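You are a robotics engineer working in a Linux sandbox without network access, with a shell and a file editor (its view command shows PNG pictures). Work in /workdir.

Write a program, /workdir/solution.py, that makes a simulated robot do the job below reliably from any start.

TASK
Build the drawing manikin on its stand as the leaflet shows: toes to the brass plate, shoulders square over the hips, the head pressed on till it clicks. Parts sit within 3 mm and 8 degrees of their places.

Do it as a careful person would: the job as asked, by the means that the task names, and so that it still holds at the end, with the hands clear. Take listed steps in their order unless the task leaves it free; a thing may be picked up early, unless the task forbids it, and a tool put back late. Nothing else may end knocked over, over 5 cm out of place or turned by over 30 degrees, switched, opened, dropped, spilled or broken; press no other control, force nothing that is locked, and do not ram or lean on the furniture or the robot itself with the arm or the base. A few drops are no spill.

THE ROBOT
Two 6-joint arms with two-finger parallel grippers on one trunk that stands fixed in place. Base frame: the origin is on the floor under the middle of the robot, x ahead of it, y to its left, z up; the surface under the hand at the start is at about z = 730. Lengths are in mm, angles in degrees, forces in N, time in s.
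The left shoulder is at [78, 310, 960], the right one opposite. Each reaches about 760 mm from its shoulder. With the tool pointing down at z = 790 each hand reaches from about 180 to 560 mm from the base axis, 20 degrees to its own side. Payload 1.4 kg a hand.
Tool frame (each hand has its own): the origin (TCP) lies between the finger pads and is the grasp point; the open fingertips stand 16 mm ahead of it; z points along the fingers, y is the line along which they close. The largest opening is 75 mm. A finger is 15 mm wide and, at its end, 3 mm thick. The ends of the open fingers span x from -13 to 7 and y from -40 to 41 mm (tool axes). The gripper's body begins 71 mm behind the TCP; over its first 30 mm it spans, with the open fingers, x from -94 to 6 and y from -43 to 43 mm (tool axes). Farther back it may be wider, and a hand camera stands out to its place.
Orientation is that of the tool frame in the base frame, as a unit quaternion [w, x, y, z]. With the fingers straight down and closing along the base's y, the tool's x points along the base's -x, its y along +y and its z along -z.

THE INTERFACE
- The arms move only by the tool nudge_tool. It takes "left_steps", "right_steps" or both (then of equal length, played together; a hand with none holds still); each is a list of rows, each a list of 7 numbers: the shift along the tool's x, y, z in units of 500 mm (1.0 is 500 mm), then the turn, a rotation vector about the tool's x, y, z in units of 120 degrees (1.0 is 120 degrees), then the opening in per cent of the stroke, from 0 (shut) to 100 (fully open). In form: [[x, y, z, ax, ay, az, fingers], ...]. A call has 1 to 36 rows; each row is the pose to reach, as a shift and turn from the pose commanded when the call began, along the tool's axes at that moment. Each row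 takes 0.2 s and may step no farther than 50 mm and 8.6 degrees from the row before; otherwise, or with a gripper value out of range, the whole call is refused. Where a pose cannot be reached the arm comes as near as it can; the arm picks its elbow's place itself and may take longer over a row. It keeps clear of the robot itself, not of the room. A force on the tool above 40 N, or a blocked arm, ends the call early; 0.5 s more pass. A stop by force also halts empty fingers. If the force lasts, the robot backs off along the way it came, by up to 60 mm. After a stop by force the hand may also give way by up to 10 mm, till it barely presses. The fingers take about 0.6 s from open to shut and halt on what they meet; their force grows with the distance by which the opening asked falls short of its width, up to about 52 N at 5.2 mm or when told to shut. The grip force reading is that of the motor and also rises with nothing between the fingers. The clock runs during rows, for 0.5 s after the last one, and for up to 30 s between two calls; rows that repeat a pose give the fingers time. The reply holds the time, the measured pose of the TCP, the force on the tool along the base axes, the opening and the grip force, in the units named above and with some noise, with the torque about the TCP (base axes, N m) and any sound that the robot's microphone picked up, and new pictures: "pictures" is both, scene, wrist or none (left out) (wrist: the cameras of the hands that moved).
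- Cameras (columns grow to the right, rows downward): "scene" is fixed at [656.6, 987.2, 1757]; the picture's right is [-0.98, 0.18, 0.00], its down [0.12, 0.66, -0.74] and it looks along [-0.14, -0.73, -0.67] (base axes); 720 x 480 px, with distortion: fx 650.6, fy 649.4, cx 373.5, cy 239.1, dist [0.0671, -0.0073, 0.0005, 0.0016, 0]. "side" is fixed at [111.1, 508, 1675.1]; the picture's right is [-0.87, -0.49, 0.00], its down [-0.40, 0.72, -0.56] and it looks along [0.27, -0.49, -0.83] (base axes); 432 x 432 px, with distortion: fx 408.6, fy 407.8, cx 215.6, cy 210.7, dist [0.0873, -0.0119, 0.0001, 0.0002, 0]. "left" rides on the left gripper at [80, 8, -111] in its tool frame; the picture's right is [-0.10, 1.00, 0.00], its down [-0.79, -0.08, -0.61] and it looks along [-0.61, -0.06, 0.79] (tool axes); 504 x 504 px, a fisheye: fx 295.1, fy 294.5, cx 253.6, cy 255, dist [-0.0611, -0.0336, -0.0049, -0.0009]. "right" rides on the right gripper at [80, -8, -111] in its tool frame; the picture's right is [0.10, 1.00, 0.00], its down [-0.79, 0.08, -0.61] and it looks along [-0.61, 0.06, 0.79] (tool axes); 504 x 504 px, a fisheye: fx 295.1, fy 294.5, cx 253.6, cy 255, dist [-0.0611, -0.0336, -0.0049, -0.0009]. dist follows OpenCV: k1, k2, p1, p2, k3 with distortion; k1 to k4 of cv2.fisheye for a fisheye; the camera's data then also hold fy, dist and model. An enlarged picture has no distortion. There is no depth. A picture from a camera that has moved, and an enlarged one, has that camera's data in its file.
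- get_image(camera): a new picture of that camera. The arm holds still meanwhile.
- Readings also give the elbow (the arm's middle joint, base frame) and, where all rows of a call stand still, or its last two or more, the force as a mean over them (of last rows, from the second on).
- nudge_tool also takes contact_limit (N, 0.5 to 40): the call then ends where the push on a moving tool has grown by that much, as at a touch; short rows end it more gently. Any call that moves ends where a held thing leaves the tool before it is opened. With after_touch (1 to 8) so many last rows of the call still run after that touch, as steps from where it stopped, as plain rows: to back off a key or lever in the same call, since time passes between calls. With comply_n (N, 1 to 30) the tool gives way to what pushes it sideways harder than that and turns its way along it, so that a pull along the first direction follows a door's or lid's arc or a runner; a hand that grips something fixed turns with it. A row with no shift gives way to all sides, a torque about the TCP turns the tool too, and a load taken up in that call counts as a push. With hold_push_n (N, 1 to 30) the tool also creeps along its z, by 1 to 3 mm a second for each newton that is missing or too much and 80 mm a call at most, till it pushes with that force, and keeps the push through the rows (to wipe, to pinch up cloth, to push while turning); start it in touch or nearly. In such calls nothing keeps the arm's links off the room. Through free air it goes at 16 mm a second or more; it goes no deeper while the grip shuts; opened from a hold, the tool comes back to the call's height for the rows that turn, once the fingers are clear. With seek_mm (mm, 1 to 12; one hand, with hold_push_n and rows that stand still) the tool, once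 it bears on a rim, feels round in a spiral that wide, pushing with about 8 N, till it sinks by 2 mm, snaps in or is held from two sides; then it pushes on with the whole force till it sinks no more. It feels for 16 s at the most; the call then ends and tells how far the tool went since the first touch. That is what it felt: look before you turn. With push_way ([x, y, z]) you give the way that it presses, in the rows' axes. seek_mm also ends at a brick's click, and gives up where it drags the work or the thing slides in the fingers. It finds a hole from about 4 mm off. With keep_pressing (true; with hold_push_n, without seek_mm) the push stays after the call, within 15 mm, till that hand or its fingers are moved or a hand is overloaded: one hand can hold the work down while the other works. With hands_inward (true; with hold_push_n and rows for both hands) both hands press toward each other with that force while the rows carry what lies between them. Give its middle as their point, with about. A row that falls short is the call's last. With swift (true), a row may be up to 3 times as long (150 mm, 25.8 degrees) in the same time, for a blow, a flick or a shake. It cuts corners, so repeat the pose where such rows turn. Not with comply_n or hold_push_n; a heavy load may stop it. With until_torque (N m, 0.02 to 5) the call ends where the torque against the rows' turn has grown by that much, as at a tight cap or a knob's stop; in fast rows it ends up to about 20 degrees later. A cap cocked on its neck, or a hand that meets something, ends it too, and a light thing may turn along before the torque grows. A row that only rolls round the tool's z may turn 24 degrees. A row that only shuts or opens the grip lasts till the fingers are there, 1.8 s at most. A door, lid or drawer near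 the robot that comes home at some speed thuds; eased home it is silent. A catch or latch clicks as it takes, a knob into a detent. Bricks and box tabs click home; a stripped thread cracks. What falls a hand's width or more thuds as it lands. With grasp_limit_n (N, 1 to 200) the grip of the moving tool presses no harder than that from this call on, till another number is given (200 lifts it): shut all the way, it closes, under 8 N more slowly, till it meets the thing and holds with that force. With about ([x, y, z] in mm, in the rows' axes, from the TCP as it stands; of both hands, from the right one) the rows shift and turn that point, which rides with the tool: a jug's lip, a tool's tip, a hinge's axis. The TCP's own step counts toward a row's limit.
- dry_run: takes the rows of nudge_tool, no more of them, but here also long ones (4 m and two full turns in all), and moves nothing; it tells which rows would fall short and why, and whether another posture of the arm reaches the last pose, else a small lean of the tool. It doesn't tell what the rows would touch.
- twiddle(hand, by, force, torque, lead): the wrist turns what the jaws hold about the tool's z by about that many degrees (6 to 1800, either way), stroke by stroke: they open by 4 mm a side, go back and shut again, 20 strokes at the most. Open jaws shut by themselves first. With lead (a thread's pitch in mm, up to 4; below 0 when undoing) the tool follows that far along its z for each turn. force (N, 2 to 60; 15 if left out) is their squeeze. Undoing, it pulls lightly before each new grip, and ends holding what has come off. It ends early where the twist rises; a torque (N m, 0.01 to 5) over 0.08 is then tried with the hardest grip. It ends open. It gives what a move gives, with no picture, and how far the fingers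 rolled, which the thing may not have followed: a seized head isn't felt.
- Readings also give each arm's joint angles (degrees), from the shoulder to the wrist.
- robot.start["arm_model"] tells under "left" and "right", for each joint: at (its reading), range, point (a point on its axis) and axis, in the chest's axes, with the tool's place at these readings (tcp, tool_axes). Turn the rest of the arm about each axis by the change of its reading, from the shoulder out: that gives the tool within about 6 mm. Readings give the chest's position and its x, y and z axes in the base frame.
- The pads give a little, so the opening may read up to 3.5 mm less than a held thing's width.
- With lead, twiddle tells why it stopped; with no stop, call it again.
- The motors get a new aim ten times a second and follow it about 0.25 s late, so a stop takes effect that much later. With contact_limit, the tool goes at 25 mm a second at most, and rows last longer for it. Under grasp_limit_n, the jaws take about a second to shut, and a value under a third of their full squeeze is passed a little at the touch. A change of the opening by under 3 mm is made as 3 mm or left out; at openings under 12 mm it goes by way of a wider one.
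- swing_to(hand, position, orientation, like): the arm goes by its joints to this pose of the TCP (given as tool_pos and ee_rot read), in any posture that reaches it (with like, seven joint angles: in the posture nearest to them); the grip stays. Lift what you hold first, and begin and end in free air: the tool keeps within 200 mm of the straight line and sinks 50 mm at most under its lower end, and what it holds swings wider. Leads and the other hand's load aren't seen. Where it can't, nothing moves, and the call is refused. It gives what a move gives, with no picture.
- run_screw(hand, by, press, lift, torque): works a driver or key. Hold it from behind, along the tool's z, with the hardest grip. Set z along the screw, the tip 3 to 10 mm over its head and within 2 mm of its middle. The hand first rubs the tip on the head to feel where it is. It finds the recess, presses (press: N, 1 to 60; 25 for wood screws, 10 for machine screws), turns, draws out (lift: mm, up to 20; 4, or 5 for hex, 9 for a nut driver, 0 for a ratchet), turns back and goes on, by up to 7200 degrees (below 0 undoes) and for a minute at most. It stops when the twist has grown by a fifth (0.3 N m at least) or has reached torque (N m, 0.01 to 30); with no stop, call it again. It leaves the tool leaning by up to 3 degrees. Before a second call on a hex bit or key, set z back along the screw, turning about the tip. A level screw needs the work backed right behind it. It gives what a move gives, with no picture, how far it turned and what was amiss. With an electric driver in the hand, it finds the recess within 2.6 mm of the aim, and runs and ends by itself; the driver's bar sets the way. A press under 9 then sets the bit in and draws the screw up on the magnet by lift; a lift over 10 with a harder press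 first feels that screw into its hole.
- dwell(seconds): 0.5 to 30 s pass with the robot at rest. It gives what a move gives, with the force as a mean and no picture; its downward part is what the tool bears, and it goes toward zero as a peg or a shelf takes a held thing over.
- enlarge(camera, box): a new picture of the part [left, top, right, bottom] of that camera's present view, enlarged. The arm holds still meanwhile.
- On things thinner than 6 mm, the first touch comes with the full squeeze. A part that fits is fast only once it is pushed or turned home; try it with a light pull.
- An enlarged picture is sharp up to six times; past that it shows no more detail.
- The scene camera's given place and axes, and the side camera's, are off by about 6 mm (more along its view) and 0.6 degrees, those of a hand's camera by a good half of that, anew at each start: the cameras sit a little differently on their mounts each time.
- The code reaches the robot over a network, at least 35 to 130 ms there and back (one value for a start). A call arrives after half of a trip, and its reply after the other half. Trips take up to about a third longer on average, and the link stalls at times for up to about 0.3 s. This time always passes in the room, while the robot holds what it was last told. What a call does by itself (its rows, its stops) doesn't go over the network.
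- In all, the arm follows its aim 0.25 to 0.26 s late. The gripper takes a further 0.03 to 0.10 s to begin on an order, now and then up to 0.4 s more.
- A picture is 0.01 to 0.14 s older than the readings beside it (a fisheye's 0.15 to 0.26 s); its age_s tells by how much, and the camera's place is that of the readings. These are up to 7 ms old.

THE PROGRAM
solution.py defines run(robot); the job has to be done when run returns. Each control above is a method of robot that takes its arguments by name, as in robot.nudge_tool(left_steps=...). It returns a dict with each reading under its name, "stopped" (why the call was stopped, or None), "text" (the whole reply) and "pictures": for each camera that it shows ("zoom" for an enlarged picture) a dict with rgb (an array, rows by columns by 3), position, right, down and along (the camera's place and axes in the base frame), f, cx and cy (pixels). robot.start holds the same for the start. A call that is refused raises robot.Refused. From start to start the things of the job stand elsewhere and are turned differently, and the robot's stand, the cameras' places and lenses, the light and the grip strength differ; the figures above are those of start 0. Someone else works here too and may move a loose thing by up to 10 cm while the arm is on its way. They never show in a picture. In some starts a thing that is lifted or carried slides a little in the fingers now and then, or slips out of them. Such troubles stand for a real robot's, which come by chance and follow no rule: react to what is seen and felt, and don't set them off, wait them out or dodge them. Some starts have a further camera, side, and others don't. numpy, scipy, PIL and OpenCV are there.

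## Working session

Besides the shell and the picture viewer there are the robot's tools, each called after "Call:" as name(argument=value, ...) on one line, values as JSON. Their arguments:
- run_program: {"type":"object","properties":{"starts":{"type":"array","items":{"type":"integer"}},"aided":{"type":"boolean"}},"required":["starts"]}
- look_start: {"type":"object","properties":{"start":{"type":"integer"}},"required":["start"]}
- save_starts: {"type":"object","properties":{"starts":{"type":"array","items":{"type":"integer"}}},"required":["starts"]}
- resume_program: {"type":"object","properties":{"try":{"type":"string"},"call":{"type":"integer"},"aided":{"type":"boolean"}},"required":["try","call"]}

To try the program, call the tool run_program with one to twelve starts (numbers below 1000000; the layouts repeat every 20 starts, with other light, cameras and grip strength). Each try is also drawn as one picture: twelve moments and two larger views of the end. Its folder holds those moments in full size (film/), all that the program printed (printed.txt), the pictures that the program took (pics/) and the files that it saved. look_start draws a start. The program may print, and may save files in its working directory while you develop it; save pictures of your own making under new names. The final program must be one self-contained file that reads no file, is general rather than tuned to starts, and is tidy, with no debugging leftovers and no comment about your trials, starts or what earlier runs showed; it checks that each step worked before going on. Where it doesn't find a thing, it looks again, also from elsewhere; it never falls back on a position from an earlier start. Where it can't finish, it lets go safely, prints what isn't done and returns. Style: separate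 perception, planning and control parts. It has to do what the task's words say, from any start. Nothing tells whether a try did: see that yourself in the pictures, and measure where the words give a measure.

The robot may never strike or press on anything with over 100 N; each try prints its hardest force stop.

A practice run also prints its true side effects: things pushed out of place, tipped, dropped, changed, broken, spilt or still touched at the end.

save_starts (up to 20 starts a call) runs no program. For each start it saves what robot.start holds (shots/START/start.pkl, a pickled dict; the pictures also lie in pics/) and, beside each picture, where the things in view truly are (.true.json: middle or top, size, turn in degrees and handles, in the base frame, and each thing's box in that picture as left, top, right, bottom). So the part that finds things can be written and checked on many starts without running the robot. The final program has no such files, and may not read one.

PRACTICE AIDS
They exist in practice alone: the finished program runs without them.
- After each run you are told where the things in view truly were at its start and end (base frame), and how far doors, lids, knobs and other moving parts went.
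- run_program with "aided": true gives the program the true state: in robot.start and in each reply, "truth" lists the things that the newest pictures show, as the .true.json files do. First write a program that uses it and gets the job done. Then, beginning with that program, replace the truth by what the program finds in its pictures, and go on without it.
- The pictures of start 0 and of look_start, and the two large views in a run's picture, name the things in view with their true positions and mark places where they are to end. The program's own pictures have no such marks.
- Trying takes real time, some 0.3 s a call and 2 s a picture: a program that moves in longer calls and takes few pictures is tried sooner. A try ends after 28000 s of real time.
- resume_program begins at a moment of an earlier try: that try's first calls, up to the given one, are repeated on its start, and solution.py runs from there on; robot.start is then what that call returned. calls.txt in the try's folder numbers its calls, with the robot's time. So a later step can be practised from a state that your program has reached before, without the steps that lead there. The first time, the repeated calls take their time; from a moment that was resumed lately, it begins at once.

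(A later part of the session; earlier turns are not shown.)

Call:
run_program(starts=[19,20,21,22,23,24,25,26,27,28,29,30])

```text
start 19: the program ran to its end; ended at 5474 s after 1609 calls; force stops 0; side effects: none; picture: runs/026_start19/film.png
truly, at the start (base frame, mm): manikin shin middle [544.0, 136.0, 792.0], turned -90.0 degrees; manikin thigh middle [555.0, 199.0, 788.0], turned -90.0 degrees; manikin upper arm middle [455.0, 136.0, 776.0], turned -90.0 degrees; manikin forearm middle [455.0, 201.0, 770.0], turned -90.0 degrees; manikin hand middle [455.0, 266.0, 764.0], turned -90.0 degrees; manikin shin middle [544.0, -94.0, 792.0], turned -90.0 degrees; manikin thigh middle [555.0, -157.0, 788.0], turned -90.0 degrees; manikin upper arm middle [455.0, -94.0, 776.0], turned -90.0 degrees; manikin forearm middle [455.0, -159.0, 770.0], turned -90.0 degrees; manikin hand middle [455.0, -224.0, 764.0], turned -90.0 degrees; manikin hips middle [555.0, 276.0, 777.0], turned -90.0 degrees; manikin waist middle [373.0, 171.0, 751.0], turned -90.0 degrees; manikin chest middle [555.0, -264.0, 785.0], turned -90.0 degrees; manikin head middle [373.0, -129.0, 764.0], turned 180.0 degrees; rinsing cup middle [375.0, 441.0, 763.0], turned -90.0 degrees; clamp knob middle [365.0, 536.0, 750.0], turned 180.0 degrees
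truly, at the end (base frame, mm): manikin shin middle [509.0, 39.0, 814.0], turned -89.0 degrees; manikin thigh middle [520.0, 39.0, 896.0], turned -119.0 degrees; manikin upper arm middle [520.0, 82.0, 1071.0], turned -89.0 degrees; manikin forearm middle [521.0, 108.0, 1112.0], turned -84.0 degrees; manikin hand middle [521.0, 128.0, 1141.0], turned -91.0 degrees; manikin shin middle [509.0, 3.0, 814.0], turned -90.0 degrees; manikin thigh middle [520.0, 3.0, 896.0], turned -27.0 degrees; manikin upper arm middle [520.0, -40.0, 1071.0], turned -103.0 degrees; manikin forearm middle [520.0, -66.0, 1112.0], turned -101.0 degrees; manikin hand middle [520.0, -86.0, 1142.0], turned -88.0 degrees; manikin hips middle [520.0, 21.0, 963.0], turned -90.0 degrees; manikin waist middle [520.0, 21.0, 973.0], turned -128.0 degrees; manikin chest middle [520.0, 21.0, 1025.0], turned -90.0 degrees; manikin head middle [520.0, 21.0, 1076.0], turned -134.0 degrees; rinsing cup middle [375.0, 441.0, 763.0], turned -90.0 degrees; canvas clamp middle [487.0, 481.0, 753.0], turned -90.0 degrees
The manikin is built.

start 20: the program ran to its end; ended at 3832 s after 1260 calls; force stops 0; side effects: none; picture: runs/026_start20/film.png
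truly, at the start (base frame, mm): manikin shin middle [544.0, 136.0, 792.0], turned -90.0 degrees; manikin thigh middle [555.0, 199.0, 788.0], turned -90.0 degrees; manikin upper arm middle [455.0, 136.0, 776.0], turned -90.0 degrees; manikin forearm middle [455.0, 201.0, 770.0], turned -90.0 degrees; manikin hand middle [455.0, 266.0, 764.0], turned -90.0 degrees; manikin shin middle [544.0, -94.0, 792.0], turned -90.0 degrees; manikin thigh middle [555.0, -157.0, 788.0], turned -90.0 degrees; manikin upper arm middle [455.0, -94.0, 776.0], turned -90.0 degrees; manikin forearm middle [455.0, -159.0, 770.0], turned -90.0 degrees; manikin hand middle [455.0, -224.0, 764.0], turned -90.0 degrees; manikin hips middle [555.0, 276.0, 777.0], turned -90.0 degrees; manikin waist middle [373.0, 171.0, 751.0], turned -90.0 degrees; manikin chest middle [555.0, -264.0, 785.0], turned -90.0 degrees; manikin head middle [373.0, -129.0, 764.0], turned 180.0 degrees; rinsing cup middle [375.0, 441.0, 763.0], turned -90.0 degrees; clamp knob middle [365.0, 536.0, 750.0], turned 180.0 degrees
truly, at the end (base frame, mm): manikin shin middle [509.0, 39.0, 814.0], turned -90.0 degrees; manikin thigh middle [520.0, 39.0, 896.0], turned -119.0 degrees; manikin upper arm middle [520.0, 82.0, 1071.0], turned -88.0 degrees; manikin forearm middle [520.0, 108.0, 1112.0], turned -71.0 degrees; manikin hand middle [521.0, 128.0, 1141.0], turned -91.0 degrees; manikin shin middle [509.0, 3.0, 814.0], turned -90.0 degrees; manikin thigh middle [520.0, 3.0, 896.0], turned -29.0 degrees; manikin upper arm middle [520.0, -40.0, 1071.0], turned -88.0 degrees; manikin forearm middle [520.0, -66.0, 1112.0], turned -104.0 degrees; manikin hand middle [520.0, -86.0, 1142.0], turned -89.0 degrees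; manikin hips middle [520.0, 21.0, 963.0], turned -90.0 degrees; manikin waist middle [520.0, 21.0, 973.0], turned -128.0 degrees; manikin chest middle [520.0, 21.0, 1025.0], turned -90.0 degrees; manikin head middle [520.0, 21.0, 1076.0], turned -136.0 degrees; rinsing cup middle [375.0, 441.0, 763.0], turned -90.0 degrees; canvas clamp middle [487.0, 481.0, 753.0], turned -90.0 degrees
The manikin is built.

start 21: the program ran to its end; ended at 4728 s after 1455 calls; force stops 0; side effects: none; picture: runs/026_start21/film.png
truly, at the start (base frame, mm): manikin shin middle [544.0, 136.0, 792.0], turned -90.0 degrees; manikin thigh middle [555.0, 199.0, 788.0], turned -90.0 degrees; manikin upper arm middle [455.0, 136.0, 776.0], turned -90.0 degrees; manikin forearm middle [455.0, 201.0, 770.0], turned -90.0 degrees; manikin hand middle [455.0, 266.0, 764.0], turned -90.0 degrees; manikin shin middle [544.0, -94.0, 792.0], turned -90.0 degrees; manikin thigh middle [555.0, -157.0, 788.0], turned -90.0 degrees; manikin upper arm middle [455.0, -94.0, 776.0], turned -90.0 degrees; manikin forearm middle [455.0, -159.0, 770.0], turned -90.0 degrees; manikin hand middle [455.0, -224.0, 764.0], turned -90.0 degrees; manikin hips middle [555.0, 276.0, 777.0], turned -90.0 degrees; manikin waist middle [373.0, 171.0, 751.0], turned -90.0 degrees; manikin chest middle [555.0, -264.0, 785.0], turned -90.0 degrees; manikin head middle [373.0, -129.0, 764.0], turned 180.0 degrees; rinsing cup middle [375.0, 441.0, 763.0], turned -90.0 degrees; clamp knob middle [365.0, 536.0, 750.0], turned 180.0 degrees
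truly, at the end (base frame, mm): manikin shin middle [509.0, 39.0, 814.0], turned -90.0 degrees; manikin thigh middle [520.0, 39.0, 896.0], turned -120.0 degrees; manikin upper arm middle [521.0, 82.0, 1071.0], turned -90.0 degrees; manikin forearm middle [521.0, 108.0, 1112.0], turned -74.0 degrees; manikin hand middle [522.0, 128.0, 1141.0], turned -95.0 degrees; manikin shin middle [509.0, 3.0, 814.0], turned -90.0 degrees; manikin thigh middle [520.0, 3.0, 896.0], turned -30.0 degrees; manikin upper arm middle [519.0, -40.0, 1071.0], turned -90.0 degrees; manikin forearm middle [519.0, -66.0, 1112.0], turned -106.0 degrees; manikin hand middle [519.0, -86.0, 1142.0], turned -88.0 degrees; manikin hips middle [520.0, 21.0, 963.0], turned -90.0 degrees; manikin waist middle [520.0, 21.0, 973.0], turned -128.0 degrees; manikin chest middle [520.0, 21.0, 1025.0], turned -91.0 degrees; manikin head middle [520.0, 21.0, 1076.0], turned -137.0 degrees; rinsing cup middle [375.0, 441.0, 763.0], turned -90.0 degrees; canvas clamp middle [487.0, 481.0, 753.0], turned -90.0 degrees
The manikin is built.

start 22: the program ran to its end; ended at 4129 s after 1363 calls; force stops 0; side effects: none; picture: runs/026_start22/film.png
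truly, at the start (base frame, mm): manikin shin middle [544.0, 136.0, 792.0], turned -90.0 degrees; manikin thigh middle [555.0, 199.0, 788.0], turned -90.0 degrees; manikin upper arm middle [455.0, 136.0, 776.0], turned -90.0 degrees; manikin forearm middle [455.0, 201.0, 770.0], turned -90.0 degrees; manikin hand middle [455.0, 266.0, 764.0], turned -90.0 degrees; manikin shin middle [544.0, -94.0, 792.0], turned -90.0 degrees; manikin thigh middle [555.0, -157.0, 788.0], turned -90.0 degrees; manikin upper arm middle [455.0, -94.0, 776.0], turned -90.0 degrees; manikin forearm middle [455.0, -159.0, 770.0], turned -90.0 degrees; manikin hand middle [455.0, -224.0, 764.0], turned -90.0 degrees; manikin hips middle [555.0, 276.0, 777.0], turned -90.0 degrees; manikin waist middle [373.0, 171.0, 751.0], turned -90.0 degrees; manikin chest middle [555.0, -264.0, 785.0], turned -90.0 degrees; manikin head middle [373.0, -129.0, 764.0], turned 180.0 degrees; rinsing cup middle [375.0, 441.0, 763.0], turned -90.0 degrees; clamp knob middle [365.0, 536.0, 750.0], turned 180.0 degrees
truly, at the end (base frame, mm): manikin shin middle [509.0, 39.0, 814.0], turned -89.0 degrees; manikin thigh middle [520.0, 39.0, 896.0], turned -120.0 degrees; manikin upper arm middle [521.0, 82.0, 1071.0], turned -89.0 degrees; manikin forearm middle [521.0, 108.0, 1112.0], turned -76.0 degrees; manikin hand middle [522.0, 128.0, 1141.0], turned -89.0 degrees; manikin shin middle [509.0, 3.0, 814.0], turned -90.0 degrees; manikin thigh middle [520.0, 3.0, 896.0], turned -15.0 degrees; manikin upper arm middle [520.0, -40.0, 1071.0], turned -90.0 degrees; manikin forearm middle [520.0, -66.0, 1112.0], turned -107.0 degrees; manikin hand middle [520.0, -86.0, 1142.0], turned -89.0 degrees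; manikin hips middle [520.0, 21.0, 963.0], turned -90.0 degrees; manikin waist middle [520.0, 21.0, 973.0], turned -127.0 degrees; manikin chest middle [520.0, 21.0, 1025.0], turned -91.0 degrees; manikin head middle [520.0, 21.0, 1076.0], turned -136.0 degrees; rinsing cup middle [375.0, 441.0, 763.0], turned -90.0 degrees; canvas clamp middle [487.0, 481.0, 753.0], turned -90.0 degrees
The manikin is built.

start 23: the program ran to its end; ended at 1511 s after 447 calls; force stops 0; side effects: none; picture: runs/026_start23/film.png
truly, at the start (base frame, mm): manikin shin middle [544.0, 136.0, 792.0], turned -90.0 degrees; manikin thigh middle [555.0, 199.0, 788.0], turned -90.0 degrees; manikin upper arm middle [455.0, 136.0, 776.0], turned -90.0 degrees; manikin forearm middle [455.0, 201.0, 770.0], turned -90.0 degrees; manikin hand middle [455.0, 266.0, 764.0], turned -90.0 degrees; manikin shin middle [544.0, -94.0, 792.0], turned -90.0 degrees; manikin thigh middle [555.0, -157.0, 788.0], turned -90.0 degrees; manikin upper arm middle [455.0, -94.0, 776.0], turned -90.0 degrees; manikin forearm middle [455.0, -159.0, 770.0], turned -90.0 degrees; manikin hand middle [455.0, -224.0, 764.0], turned -90.0 degrees; manikin hips middle [555.0, 276.0, 777.0], turned -90.0 degrees; manikin waist middle [373.0, 171.0, 751.0], turned -90.0 degrees; manikin chest middle [555.0, -264.0, 785.0], turned -90.0 degrees; manikin head middle [373.0, -129.0, 764.0], turned 180.0 degrees; rinsing cup middle [375.0, 441.0, 763.0], turned -90.0 degrees; clamp knob middle [365.0, 536.0, 750.0], turned 180.0 degrees
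truly, at the end (base frame, mm): manikin shin middle [509.0, 39.0, 814.0], turned -90.0 degrees; manikin thigh middle [520.0, 39.0, 896.0], turned -105.0 degrees; manikin upper arm middle [455.0, 136.0, 776.0], turned -90.0 degrees; manikin forearm middle [455.0, 201.0, 770.0], turned -90.0 degrees; manikin hand middle [455.0, 266.0, 764.0], turned -90.0 degrees; manikin shin middle [509.0, 3.0, 814.0], turned -90.0 degrees; manikin thigh middle [520.0, 3.0, 896.0], turned -30.0 degrees; manikin upper arm middle [455.0, -94.0, 776.0], turned -90.0 degrees; manikin forearm middle [455.0, -159.0, 770.0], turned -90.0 degrees; manikin hand middle [455.0, -224.0, 764.0], turned -90.0 degrees; manikin hips middle [502.0, 249.0, 777.0], turned -101.0 degrees; manikin waist middle [373.0, 171.0, 751.0], turned -90.0 degrees; manikin chest middle [555.0, -264.0, 785.0], turned -90.0 degrees; manikin head middle [373.0, -129.0, 764.0], turned 180.0 degrees; rinsing cup middle [375.0, 441.0, 763.0], turned -90.0 degrees; canvas clamp middle [487.0, 481.0, 753.0], turned -90.0 degrees
hips: the hips is not where it was
hips: no hand can take the hips as it lies
hips: no hand can take the hips as it lies
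hips: no hand can take the hips as it lies
hips: no hand can take the hips as it lies
hips: no hand can take the hips as it lies
Stopped: the hips could not be put on.
Not done: hips, waist, chest, head, right upper arm, left upper arm, right forearm, left forearm, right hand, left hand

start 24: the program ran to its end; ended at 3793 s after 1289 calls; force stops 0; side effects: none; picture: runs/026_start24/film.png
truly, at the start (base frame, mm): manikin shin middle [544.0, 136.0, 792.0], turned -90.0 degrees; manikin thigh middle [555.0, 199.0, 788.0], turned -90.0 degrees; manikin upper arm middle [455.0, 136.0, 776.0], turned -90.0 degrees; manikin forearm middle [455.0, 201.0, 770.0], turned -90.0 degrees; manikin hand middle [455.0, 266.0, 764.0], turned -90.0 degrees; manikin shin middle [544.0, -94.0, 792.0], turned -90.0 degrees; manikin thigh middle [555.0, -157.0, 788.0], turned -90.0 degrees; manikin upper arm middle [455.0, -94.0, 776.0], turned -90.0 degrees; manikin forearm middle [455.0, -159.0, 770.0], turned -90.0 degrees; manikin hand middle [455.0, -224.0, 764.0], turned -90.0 degrees; manikin hips middle [555.0, 276.0, 777.0], turned -90.0 degrees; manikin waist middle [373.0, 171.0, 751.0], turned -90.0 degrees; manikin chest middle [555.0, -264.0, 785.0], turned -90.0 degrees; manikin head middle [373.0, -129.0, 764.0], turned 180.0 degrees; rinsing cup middle [375.0, 441.0, 763.0], turned -90.0 degrees; clamp knob middle [365.0, 536.0, 750.0], turned 180.0 degrees
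truly, at the end (base frame, mm): manikin shin middle [509.0, 39.0, 814.0], turned -90.0 degrees; manikin thigh middle [520.0, 39.0, 896.0], turned -106.0 degrees; manikin upper arm middle [520.0, 82.0, 1071.0], turned -93.0 degrees; manikin forearm middle [520.0, 108.0, 1112.0], turned -79.0 degrees; manikin hand middle [520.0, 129.0, 1141.0], turned -94.0 degrees; manikin shin middle [509.0, 3.0, 814.0], turned -90.0 degrees; manikin thigh middle [520.0, 3.0, 896.0], turned -16.0 degrees; manikin upper arm middle [520.0, -40.0, 1071.0], turned -92.0 degrees; manikin forearm middle [519.0, -66.0, 1112.0], turned -113.0 degrees; manikin hand middle [519.0, -86.0, 1142.0], turned -89.0 degrees; manikin hips middle [520.0, 21.0, 963.0], turned -90.0 degrees; manikin waist middle [520.0, 21.0, 973.0], turned -114.0 degrees; manikin chest middle [520.0, 21.0, 1025.0], turned -90.0 degrees; manikin head middle [520.0, 21.0, 1076.0], turned 164.0 degrees; rinsing cup middle [375.0, 441.0, 763.0], turned -90.0 degrees; canvas clamp middle [487.0, 481.0, 753.0], turned -90.0 degrees
The manikin is built.

start 25: the program ran to its end; ended at 4513 s after 1535 calls; force stops 0; side effects: none; picture: runs/026_start25/film.png
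truly, at the start (base frame, mm): manikin shin middle [544.0, 136.0, 792.0], turned -90.0 degrees; manikin thigh middle [555.0, 199.0, 788.0], turned -90.0 degrees; manikin upper arm middle [455.0, 136.0, 776.0], turned -90.0 degrees; manikin forearm middle [455.0, 201.0, 770.0], turned -90.0 degrees; manikin hand middle [455.0, 266.0, 764.0], turned -90.0 degrees; manikin shin middle [544.0, -94.0, 792.0], turned -90.0 degrees; manikin thigh middle [555.0, -157.0, 788.0], turned -90.0 degrees; manikin upper arm middle [455.0, -94.0, 776.0], turned -90.0 degrees; manikin forearm middle [455.0, -159.0, 770.0], turned -90.0 degrees; manikin hand middle [455.0, -224.0, 764.0], turned -90.0 degrees; manikin hips middle [555.0, 276.0, 777.0], turned -90.0 degrees; manikin waist middle [373.0, 171.0, 751.0], turned -90.0 degrees; manikin chest middle [555.0, -264.0, 785.0], turned -90.0 degrees; manikin head middle [373.0, -129.0, 764.0], turned 180.0 degrees; rinsing cup middle [375.0, 441.0, 763.0], turned -90.0 degrees; clamp knob middle [365.0, 536.0, 750.0], turned 180.0 degrees
truly, at the end (base frame, mm): manikin shin middle [509.0, 39.0, 814.0], turned -90.0 degrees; manikin thigh middle [520.0, 39.0, 896.0], turned -120.0 degrees; manikin upper arm middle [521.0, 82.0, 1071.0], turned -90.0 degrees; manikin forearm middle [521.0, 108.0, 1112.0], turned -73.0 degrees; manikin hand middle [521.0, 128.0, 1141.0], turned -94.0 degrees; manikin shin middle [509.0, 3.0, 814.0], turned -89.0 degrees; manikin thigh middle [520.0, 3.0, 896.0], turned -29.0 degrees; manikin upper arm middle [520.0, -40.0, 1071.0], turned -89.0 degrees; manikin forearm middle [520.0, -66.0, 1112.0], turned -104.0 degrees; manikin hand middle [520.0, -87.0, 1142.0], turned -86.0 degrees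; manikin hips middle [520.0, 21.0, 963.0], turned -90.0 degrees; manikin waist middle [520.0, 21.0, 973.0], turned -128.0 degrees; manikin chest middle [520.0, 21.0, 1025.0], turned -91.0 degrees; manikin head middle [520.0, 21.0, 1076.0], turned -136.0 degrees; rinsing cup middle [375.0, 441.0, 763.0], turned -90.0 degrees; canvas clamp middle [487.0, 481.0, 753.0], turned -90.0 degrees
The manikin is built.

start 26: the program ran to its end; ended at 1816 s after 622 calls; force stops 0; side effects: none; picture: runs/026_start26/film.png
truly, at the start (base frame, mm): manikin shin middle [544.0, 136.0, 792.0], turned -90.0 degrees; manikin thigh middle [555.0, 199.0, 788.0], turned -90.0 degrees; manikin upper arm middle [455.0, 136.0, 776.0], turned -90.0 degrees; manikin forearm middle [455.0, 201.0, 770.0], turned -90.0 degrees; manikin hand middle [455.0, 266.0, 764.0], turned -90.0 degrees; manikin shin middle [544.0, -94.0, 792.0], turned -90.0 degrees; manikin thigh middle [555.0, -157.0, 788.0], turned -90.0 degrees; manikin upper arm middle [455.0, -94.0, 776.0], turned -90.0 degrees; manikin forearm middle [455.0, -159.0, 770.0], turned -90.0 degrees; manikin hand middle [455.0, -224.0, 764.0], turned -90.0 degrees; manikin hips middle [555.0, 276.0, 777.0], turned -90.0 degrees; manikin waist middle [373.0, 171.0, 751.0], turned -90.0 degrees; manikin chest middle [555.0, -264.0, 785.0], turned -90.0 degrees; manikin head middle [373.0, -129.0, 764.0], turned 180.0 degrees; rinsing cup middle [375.0, 441.0, 763.0], turned -90.0 degrees; clamp knob middle [365.0, 536.0, 750.0], turned 180.0 degrees
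truly, at the end (base frame, mm): manikin shin middle [509.0, 39.0, 814.0], turned -90.0 degrees; manikin thigh middle [520.0, 39.0, 896.0], turned -120.0 degrees; manikin upper arm middle [455.0, 136.0, 776.0], turned -90.0 degrees; manikin forearm middle [455.0, 201.0, 770.0], turned -90.0 degrees; manikin hand middle [455.0, 266.0, 764.0], turned -90.0 degrees; manikin shin middle [509.0, 2.0, 814.0], turned -88.0 degrees; manikin thigh middle [520.0, 3.0, 896.0], turned -30.0 degrees; manikin upper arm middle [455.0, -94.0, 776.0], turned -90.0 degrees; manikin forearm middle [455.0, -159.0, 770.0], turned -90.0 degrees; manikin hand middle [455.0, -224.0, 764.0], turned -90.0 degrees; manikin hips middle [520.0, 21.0, 963.0], turned -90.0 degrees; manikin waist middle [348.0, 252.0, 751.0], turned -138.0 degrees; manikin chest middle [555.0, -264.0, 785.0], turned -90.0 degrees; manikin head middle [373.0, -129.0, 764.0], turned 180.0 degrees; rinsing cup middle [375.0, 441.0, 763.0], turned -90.0 degrees; canvas clamp middle [487.0, 481.0, 753.0], turned -90.0 degrees
waist: the waist is not where it was
waist: the waist is not where it was
waist: the fingers do not come to stand around the waist
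waist: the fingers do not come to stand around the waist
waist: the waist is not where it was
waist: the waist is not where it was
Stopped: the waist could not be put on.
Not done: waist, chest, head, right upper arm, left upper arm, right forearm, left forearm, right hand, left hand

start 27: the program ran to its end; ended at 4612 s after 1442 calls; force stops 0; side effects: none; picture: runs/026_start27/film.png
truly, at the start (base frame, mm): manikin shin middle [544.0, 136.0, 792.0], turned -90.0 degrees; manikin thigh middle [555.0, 199.0, 788.0], turned -90.0 degrees; manikin upper arm middle [455.0, 136.0, 776.0], turned -90.0 degrees; manikin forearm middle [455.0, 201.0, 770.0], turned -90.0 degrees; manikin hand middle [455.0, 266.0, 764.0], turned -90.0 degrees; manikin shin middle [544.0, -94.0, 792.0], turned -90.0 degrees; manikin thigh middle [555.0, -157.0, 788.0], turned -90.0 degrees; manikin upper arm middle [455.0, -94.0, 776.0], turned -90.0 degrees; manikin forearm middle [455.0, -159.0, 770.0], turned -90.0 degrees; manikin hand middle [455.0, -224.0, 764.0], turned -90.0 degrees; manikin hips middle [555.0, 276.0, 777.0], turned -90.0 degrees; manikin waist middle [373.0, 171.0, 751.0], turned -90.0 degrees; manikin chest middle [555.0, -264.0, 785.0], turned -90.0 degrees; manikin head middle [373.0, -129.0, 764.0], turned 180.0 degrees; rinsing cup middle [375.0, 441.0, 763.0], turned -90.0 degrees; clamp knob middle [365.0, 536.0, 750.0], turned 180.0 degrees
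truly, at the end (base frame, mm): manikin shin middle [509.0, 39.0, 814.0], turned -91.0 degrees; manikin thigh middle [520.0, 39.0, 896.0], turned -104.0 degrees; manikin upper arm middle [520.0, 82.0, 1071.0], turned -89.0 degrees; manikin forearm middle [519.0, 108.0, 1112.0], turned -73.0 degrees; manikin hand middle [519.0, 128.0, 1142.0], turned -91.0 degrees; manikin shin middle [509.0, 3.0, 814.0], turned -90.0 degrees; manikin thigh middle [520.0, 2.0, 896.0], turned -29.0 degrees; manikin upper arm middle [520.0, -40.0, 1071.0], turned -85.0 degrees; manikin forearm middle [520.0, -67.0, 1112.0], turned -104.0 degrees; manikin hand middle [520.0, -86.0, 1142.0], turned -89.0 degrees; manikin hips middle [520.0, 21.0, 963.0], turned -90.0 degrees; manikin waist middle [520.0, 21.0, 973.0], turned -119.0 degrees; manikin chest middle [520.0, 21.0, 1025.0], turned -90.0 degrees; manikin head middle [520.0, 21.0, 1076.0], turned -134.0 degrees; rinsing cup middle [375.0, 441.0, 763.0], turned -90.0 degrees; canvas clamp middle [487.0, 481.0, 753.0], turned -90.0 degrees
The manikin is built.

start 28: the program ran to its end; ended at 4589 s after 1422 calls; force stops 0; side effects: none; picture: runs/026_start28/film.png
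truly, at the start (base frame, mm): manikin shin middle [544.0, 136.0, 792.0], turned -90.0 degrees; manikin thigh middle [555.0, 199.0, 788.0], turned -90.0 degrees; manikin upper arm middle [455.0, 136.0, 776.0], turned -90.0 degrees; manikin forearm middle [455.0, 201.0, 770.0], turned -90.0 degrees; manikin hand middle [455.0, 266.0, 764.0], turned -90.0 degrees; manikin shin middle [544.0, -94.0, 792.0], turned -90.0 degrees; manikin thigh middle [555.0, -157.0, 788.0], turned -90.0 degrees; manikin upper arm middle [455.0, -94.0, 776.0], turned -90.0 degrees; manikin forearm middle [455.0, -159.0, 770.0], turned -90.0 degrees; manikin hand middle [455.0, -224.0, 764.0], turned -90.0 degrees; manikin hips middle [555.0, 276.0, 777.0], turned -90.0 degrees; manikin waist middle [373.0, 171.0, 751.0], turned -90.0 degrees; manikin chest middle [555.0, -264.0, 785.0], turned -90.0 degrees; manikin head middle [373.0, -129.0, 764.0], turned 180.0 degrees; rinsing cup middle [375.0, 441.0, 763.0], turned -90.0 degrees; clamp knob middle [365.0, 536.0, 750.0], turned 180.0 degrees
truly, at the end (base frame, mm): manikin shin middle [509.0, 39.0, 814.0], turned -89.0 degrees; manikin thigh middle [520.0, 39.0, 896.0], turned -120.0 degrees; manikin upper arm middle [520.0, 82.0, 1071.0], turned -91.0 degrees; manikin forearm middle [520.0, 108.0, 1112.0], turned -73.0 degrees; manikin hand middle [520.0, 128.0, 1142.0], turned -91.0 degrees; manikin shin middle [509.0, 3.0, 814.0], turned -90.0 degrees; manikin thigh middle [520.0, 3.0, 896.0], turned -30.0 degrees; manikin upper arm middle [519.0, -40.0, 1071.0], turned -91.0 degrees; manikin forearm middle [519.0, -66.0, 1112.0], turned -110.0 degrees; manikin hand middle [518.0, -86.0, 1142.0], turned -88.0 degrees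; manikin hips middle [520.0, 21.0, 963.0], turned -90.0 degrees; manikin waist middle [520.0, 21.0, 973.0], turned -114.0 degrees; manikin chest middle [520.0, 21.0, 1025.0], turned -90.0 degrees; manikin head middle [520.0, 21.0, 1076.0], turned -135.0 degrees; rinsing cup middle [375.0, 441.0, 763.0], turned -90.0 degrees; canvas clamp middle [487.0, 481.0, 753.0], turned -90.0 degrees
The manikin is built.

start 29: the program ran to its end; ended at 4964 s after 1471 calls; force stops 0; side effects: none; picture: runs/026_start29/film.png
truly, at the start (base frame, mm): manikin shin middle [544.0, 136.0, 792.0], turned -90.0 degrees; manikin thigh middle [555.0, 199.0, 788.0], turned -90.0 degrees; manikin upper arm middle [455.0, 136.0, 776.0], turned -90.0 degrees; manikin forearm middle [455.0, 201.0, 770.0], turned -90.0 degrees; manikin hand middle [455.0, 266.0, 764.0], turned -90.0 degrees; manikin shin middle [544.0, -94.0, 792.0], turned -90.0 degrees; manikin thigh middle [555.0, -157.0, 788.0], turned -90.0 degrees; manikin upper arm middle [455.0, -94.0, 776.0], turned -90.0 degrees; manikin forearm middle [455.0, -159.0, 770.0], turned -90.0 degrees; manikin hand middle [455.0, -224.0, 764.0], turned -90.0 degrees; manikin hips middle [555.0, 276.0, 777.0], turned -90.0 degrees; manikin waist middle [373.0, 171.0, 751.0], turned -90.0 degrees; manikin chest middle [555.0, -264.0, 785.0], turned -90.0 degrees; manikin head middle [373.0, -129.0, 764.0], turned 180.0 degrees; rinsing cup middle [375.0, 441.0, 763.0], turned -90.0 degrees; clamp knob middle [365.0, 536.0, 750.0], turned 180.0 degrees
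truly, at the end (base frame, mm): manikin shin middle [509.0, 39.0, 814.0], turned -89.0 degrees; manikin thigh middle [520.0, 39.0, 896.0], turned -119.0 degrees; manikin upper arm middle [520.0, 82.0, 1071.0], turned -89.0 degrees; manikin forearm middle [520.0, 108.0, 1112.0], turned -74.0 degrees; manikin hand middle [520.0, 128.0, 1141.0], turned -94.0 degrees; manikin shin middle [509.0, 3.0, 814.0], turned -91.0 degrees; manikin thigh middle [520.0, 3.0, 896.0], turned -29.0 degrees; manikin upper arm middle [520.0, -41.0, 1071.0], turned -90.0 degrees; manikin forearm middle [520.0, -67.0, 1112.0], turned -122.0 degrees; manikin hand middle [519.0, -86.0, 1142.0], turned -87.0 degrees; manikin hips middle [520.0, 21.0, 963.0], turned -90.0 degrees; manikin waist middle [520.0, 21.0, 973.0], turned -128.0 degrees; manikin chest middle [520.0, 21.0, 1025.0], turned -90.0 degrees; manikin head middle [520.0, 21.0, 1076.0], turned -134.0 degrees; rinsing cup middle [375.0, 441.0, 763.0], turned -90.0 degrees; canvas clamp middle [487.0, 481.0, 753.0], turned -90.0 degrees
The manikin is built.

start 30: the program ran to its end; ended at 4138 s after 1347 calls; force stops 0; side effects: none; picture: runs/026_start30/film.png
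truly, at the start (base frame, mm): manikin shin middle [544.0, 136.0, 792.0], turned -90.0 degrees; manikin thigh middle [555.0, 199.0, 788.0], turned -90.0 degrees; manikin upper arm middle [455.0, 136.0, 776.0], turned -90.0 degrees; manikin forearm middle [455.0, 201.0, 770.0], turned -90.0 degrees; manikin hand middle [455.0, 266.0, 764.0], turned -90.0 degrees; manikin shin middle [544.0, -94.0, 792.0], turned -90.0 degrees; manikin thigh middle [555.0, -157.0, 788.0], turned -90.0 degrees; manikin upper arm middle [455.0, -94.0, 776.0], turned -90.0 degrees; manikin forearm middle [455.0, -159.0, 770.0], turned -90.0 degrees; manikin hand middle [455.0, -224.0, 764.0], turned -90.0 degrees; manikin hips middle [555.0, 276.0, 777.0], turned -90.0 degrees; manikin waist middle [373.0, 171.0, 751.0], turned -90.0 degrees; manikin chest middle [555.0, -264.0, 785.0], turned -90.0 degrees; manikin head middle [373.0, -129.0, 764.0], turned 180.0 degrees; rinsing cup middle [375.0, 441.0, 763.0], turned -90.0 degrees; clamp knob middle [365.0, 536.0, 750.0], turned 180.0 degrees
truly, at the end (base frame, mm): manikin shin middle [509.0, 39.0, 814.0], turned -89.0 degrees; manikin thigh middle [520.0, 39.0, 896.0], turned -120.0 degrees; manikin upper arm middle [520.0, 82.0, 1071.0], turned -91.0 degrees; manikin forearm middle [520.0, 108.0, 1112.0], turned -76.0 degrees; manikin hand middle [520.0, 129.0, 1141.0], turned -93.0 degrees; manikin shin middle [509.0, 3.0, 814.0], turned -90.0 degrees; manikin thigh middle [520.0, 3.0, 896.0], turned -30.0 degrees; manikin upper arm middle [520.0, -40.0, 1071.0], turned -92.0 degrees; manikin forearm middle [520.0, -66.0, 1112.0], turned -109.0 degrees; manikin hand middle [520.0, -86.0, 1142.0], turned -89.0 degrees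; manikin hips middle [520.0, 21.0, 963.0], turned -90.0 degrees; manikin waist middle [520.0, 21.0, 973.0], turned -128.0 degrees; manikin chest middle [520.0, 21.0, 1025.0], turned -90.0 degrees; manikin head middle [520.0, 21.0, 1076.0], turned -136.0 degrees; rinsing cup middle [375.0, 441.0, 763.0], turned -90.0 degrees; canvas clamp middle [487.0, 481.0, 753.0], turned -90.0 degrees
The manikin is built.
```

```bash
cd /workdir; grep -v "fit " runs/026_start23/log.txt | awk '/===== left thigh/{f=1} f{print}' | cut -c1-200 | head -20;  echo; cat runs/026_start26/log.txt | awk '/===== hips/{f=1} f{print}' | cut -c1-170 | head -70
```

```text
  fill t=1289.7 c=400 ===== left thigh real 901 cpu 75 None
  !pick Trouble the hips is not where it was
  !fetch Trouble the hips is not where it was
  recover t=1302.0 c=406
  identify t=1304.6 c=409 [507. 248. 767.] hips:0.70 hips:0.62 head:0.41 15
  survey t=1316.4 c=411 [] board 742.0 [('stand', 524, 20, 0), ('waist', 377, 170, 0), ('upper arm', 459, 135, 0), ('forearm', 459, 200, 0), ('hand', 459, 265, 1), ('upper arm', 458, -95, 0), ('head',
  !fetch Trouble no hand can take the hips as it lies
  recover t=1341.0 c=413
  identify t=1343.4 c=416 [507. 248. 767.] hips:0.71 hips:0.62 head:0.41 15
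  survey t=1355.3 c=418 [] board 742.1 [('stand', 524, 20, 0), ('waist', 377, 170, 0), ('upper arm', 459, 135, 0), ('forearm', 459, 200, 0), ('hand', 459, 265, 1), ('upper arm', 459, -95, 0), ('head',
  !fetch Trouble no hand can take the hips as it lies
  recover t=1379.8 c=420
  put_away t=1379.8 c=420
  recover t=1386.1 c=424
  identify t=1388.5 c=427 [507. 248. 767.] hips:0.71 hips:0.61 head:0.40 15
  survey t=1400.0 c=429 [] board 742.2 [('stand', 524, 20, 0), ('waist', 377, 170, 0), ('upper arm', 459, 135, 0), ('forearm', 459, 200, 0), ('hand', 459, 265, 1), ('upper arm', 459, -95, 0), ('head',
  !fetch Trouble no hand can take the hips as it lies
  recover t=1425.0 c=431
  identify t=1427.5 c=434 [507. 248. 767.] hips:0.71 hips:0.62 head:0.41 15
  survey t=1440.5 c=436 [] board 742.2 [('stand', 524, 20, 0), ('waist', 377, 170, 0), ('upper arm', 459, 135, 0), ('forearm', 459, 200, 0), ('hand', 459, 265, 1), ('upper arm', 459, -95, 0), ('head',

  fill t=1443.0 c=466 ===== hips real 1018 cpu 87 None
      fit 100 t=1452.0 upper arm:0.96 hand:0.92 forearm:0.96 thigh:0.35 shin:0.75 stand:0.34 head:1.00 hand:0.80 shin:0.70 upper arm:0.65 chest:0.35 forearm:0.60 f:0.96 f
      fit 101 t=1452.0 upper arm:0.97
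      fit 102 t=1452.0 upper arm:0.97
      fit 103 t=1452.0 upper arm:0.97
  !pick Trouble the waist is not where it was
  !fetch Trouble the waist is not where it was
  recover t=1458.6 c=472
      fit 104 t=1461.6 upper arm:0.96 hand:0.95 forearm:0.80 thigh:0.80 shin:0.75 hips:0.40 stand:0.80 head:0.60 hand:0.85 shin:0.95 thigh:0.95 upper arm:0.86 chest:0.83 
      fit 105 t=1468.8 upper arm:0.95 hand:0.47 forearm:0.75 thigh:0.85 shin:0.91 hips:0.78 stand:0.77 head:0.88 hand:0.90 shin:0.85 thigh:0.95 upper arm:1.00 chest:0.95 
      fit 106 t=1476.2 upper arm:0.96 hand:0.90 forearm:0.80 thigh:1.00 shin:0.70 hips:0.93 stand:0.78 shin:0.70 thigh:0.83 upper arm:0.91 chest:0.50 forearm:0.60 f:0.95 
      fit 107 t=1476.2 waist:0.97
  identify t=1476.2 c=479 [333. 255. 753.] waist:0.86 head:0.57 head:0.52 15
  survey t=1489.9 c=481 [] board 744.5 [('upper arm', 441, 139, 0), ('hand', 440, 269, 1), ('forearm', 441, 204, 0), ('stand', 506, 24, 0), ('head', 360, -126, 0), ('hand
      fit 108 t=1497.0 upper arm:1.00 hand:1.00 forearm:0.90 thigh:0.95 shin:0.85 hips:1.00 stand:0.68 shin:0.94 thigh:0.90 waist:1.00 f:0.93 f:0.88
      fit 109 t=1497.0 waist:1.00
      fit 110 t=1505.2 waist:0.20
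      fit 111 t=1505.2 waist:0.19
      fit 112 t=1505.2 waist:0.20
  !pick Trouble the waist is not where it was
  !fetch Trouble the waist is not where it was
  recover t=1513.1 c=492
      fit 113 t=1515.9 upper arm:0.87 hand:0.90 forearm:0.80 thigh:0.93 shin:0.65 hips:0.85 stand:0.81 head:0.50 hand:0.75 shin:0.85 thigh:1.00 upper arm:1.00 chest:0.87 
      fit 114 t=1523.9 upper arm:0.95 hand:0.36 forearm:0.70 thigh:0.90 shin:1.00 hips:0.88 stand:0.68 head:0.88 hand:0.95 shin:0.75 thigh:1.00 upper arm:1.00 chest:1.00 
      fit 115 t=1529.4 upper arm:0.86 hand:0.85 forearm:0.70 thigh:0.97 shin:0.45 hips:1.00 stand:0.78 shin:0.65 thigh:1.00 upper arm:0.92 chest:0.30 forearm:0.40 f:0.94 
      fit 116 t=1529.4 waist:0.95
  identify t=1529.4 c=499 [334. 255. 753.] waist:0.83 head:0.55 head:0.54 15
  survey t=1541.8 c=501 [] board 744.5 [('upper arm', 442, 139, 0), ('hand', 441, 269, 1), ('forearm', 441, 204, 0), ('stand', 507, 24, 0), ('head', 361, -126, 0), ('hand
      fit 117 t=1550.3 upper arm:1.00 hand:0.97 forearm:0.90 thigh:0.85 shin:0.89 hips:1.00 stand:0.69 shin:0.94 thigh:0.90 waist:1.00 f:0.91 f:0.88
      fit 118 t=1550.3 waist:1.00
      fit 119 t=1558.5 waist:1.00
      fit 120 t=1563.4 waist:1.00
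      fit 121 t=1568.6 
      fit 122 t=1568.6 waist:1.00
      fit 123 t=1573.4 waist:1.00
      fit 124 t=1578.2 waist:1.00
      fit 125 t=1583.2 waist:1.00
      fit 126 t=1588.0 waist:1.00
      fit 127 t=1592.8 waist:1.00
  !pick Trouble the fingers do not come to stand around the waist
  !fetch Trouble the fingers do not come to stand around the waist
  recover t=1604.3 c=534
  put_away t=1604.3 c=534
  recover t=1611.8 c=538
      fit 128 t=1614.8 upper arm:0.83 hand:0.85 forearm:0.85 thigh:0.96 shin:0.60 hips:0.65 stand:0.78 head:0.55 hand:0.80 shin:0.85 thigh:1.00 upper arm:0.95 chest:0.75 
      fit 129 t=1622.9 upper arm:0.90 hand:0.34 forearm:0.75 thigh:0.85 shin:0.96 hips:0.79 stand:0.72 head:0.92 hand:0.90 shin:0.85 thigh:1.00 upper arm:1.00 chest:0.98 
      fit 130 t=1628.4 upper arm:0.91 hand:0.90 forearm:0.65 thigh:0.97 shin:0.50 hips:1.00 stand:0.78 shin:0.70 thigh:0.86 upper arm:0.91 chest:0.25 forearm:0.40 f:0.94 
      fit 131 t=1628.4 waist:0.97
  identify t=1628.4 c=545 [334. 255. 755.] waist:0.83 head:0.53 head:0.48 15
  survey t=1641.1 c=547 [] board 745.6 [('upper arm', 442, 139, 0), ('hand', 441, 269, 1), ('forearm', 442, 204, 0), ('stand', 507, 24, 0), ('head', 361, -126, 0), ('hand
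      fit 132 t=1649.3 upper arm:1.00 hand:0.94 forearm:0.95 thigh:0.85 shin:0.80 hips:1.00 stand:0.71 shin:0.97 thigh:0.90 waist:1.00 f:0.93 f:0.88
      fit 133 t=1649.3 waist:1.00
      fit 134 t=1657.1 waist:1.00
      fit 135 t=1662.0 waist:0.17
      fit 136 t=1662.0 waist:1.00
      fit 137 t=1667.1 
      fit 138 t=1667.1 waist:1.00
      fit 139 t=1671.7 waist:1.00
      fit 140 t=1676.5 waist:1.00
      fit 141 t=1681.3 waist:1.00
      fit 142 t=1686.0 waist:1.00
      fit 143 t=1690.9 waist:1.00
  !pick Trouble the fingers do not come to stand around the waist
  !fetch Trouble the fingers do not come to stand around the waist
  recover t=1702.5 c=580
      fit 144 t=1705.5 upper arm:0.91 hand:0.95 forearm:0.80 thigh:0.96 shin:0.60 hips:0.60 stand:0.79 head:0.50 hand:0.75 shin:0.80 thigh:1.00 upper arm:0.95 chest:0.88 
      fit 145 t=1713.5 upper arm:0.95 hand:0.36 forearm:0.75 thigh:0.85 shin:0.92 hips:0.74 stand:0.72 head:0.92 hand:0.90 shin:0.85 thigh:0.95 upper arm:1.00 chest:0.98 
      fit 146 t=1720.7 upper arm:0.80 hand:0.85 forearm:0.65 thigh:0.94 shin:0.55 hips:1.00 stand:0.73 shin:0.60 thigh:1.00 upper arm:0.86 chest:0.30 forearm:0.40 f:0.95 
      fit 147 t=1720.7 waist:0.96
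  identify t=1720.7 c=587 [334. 255. 755.] waist:0.84 head:0.53 head:0.49 15
```

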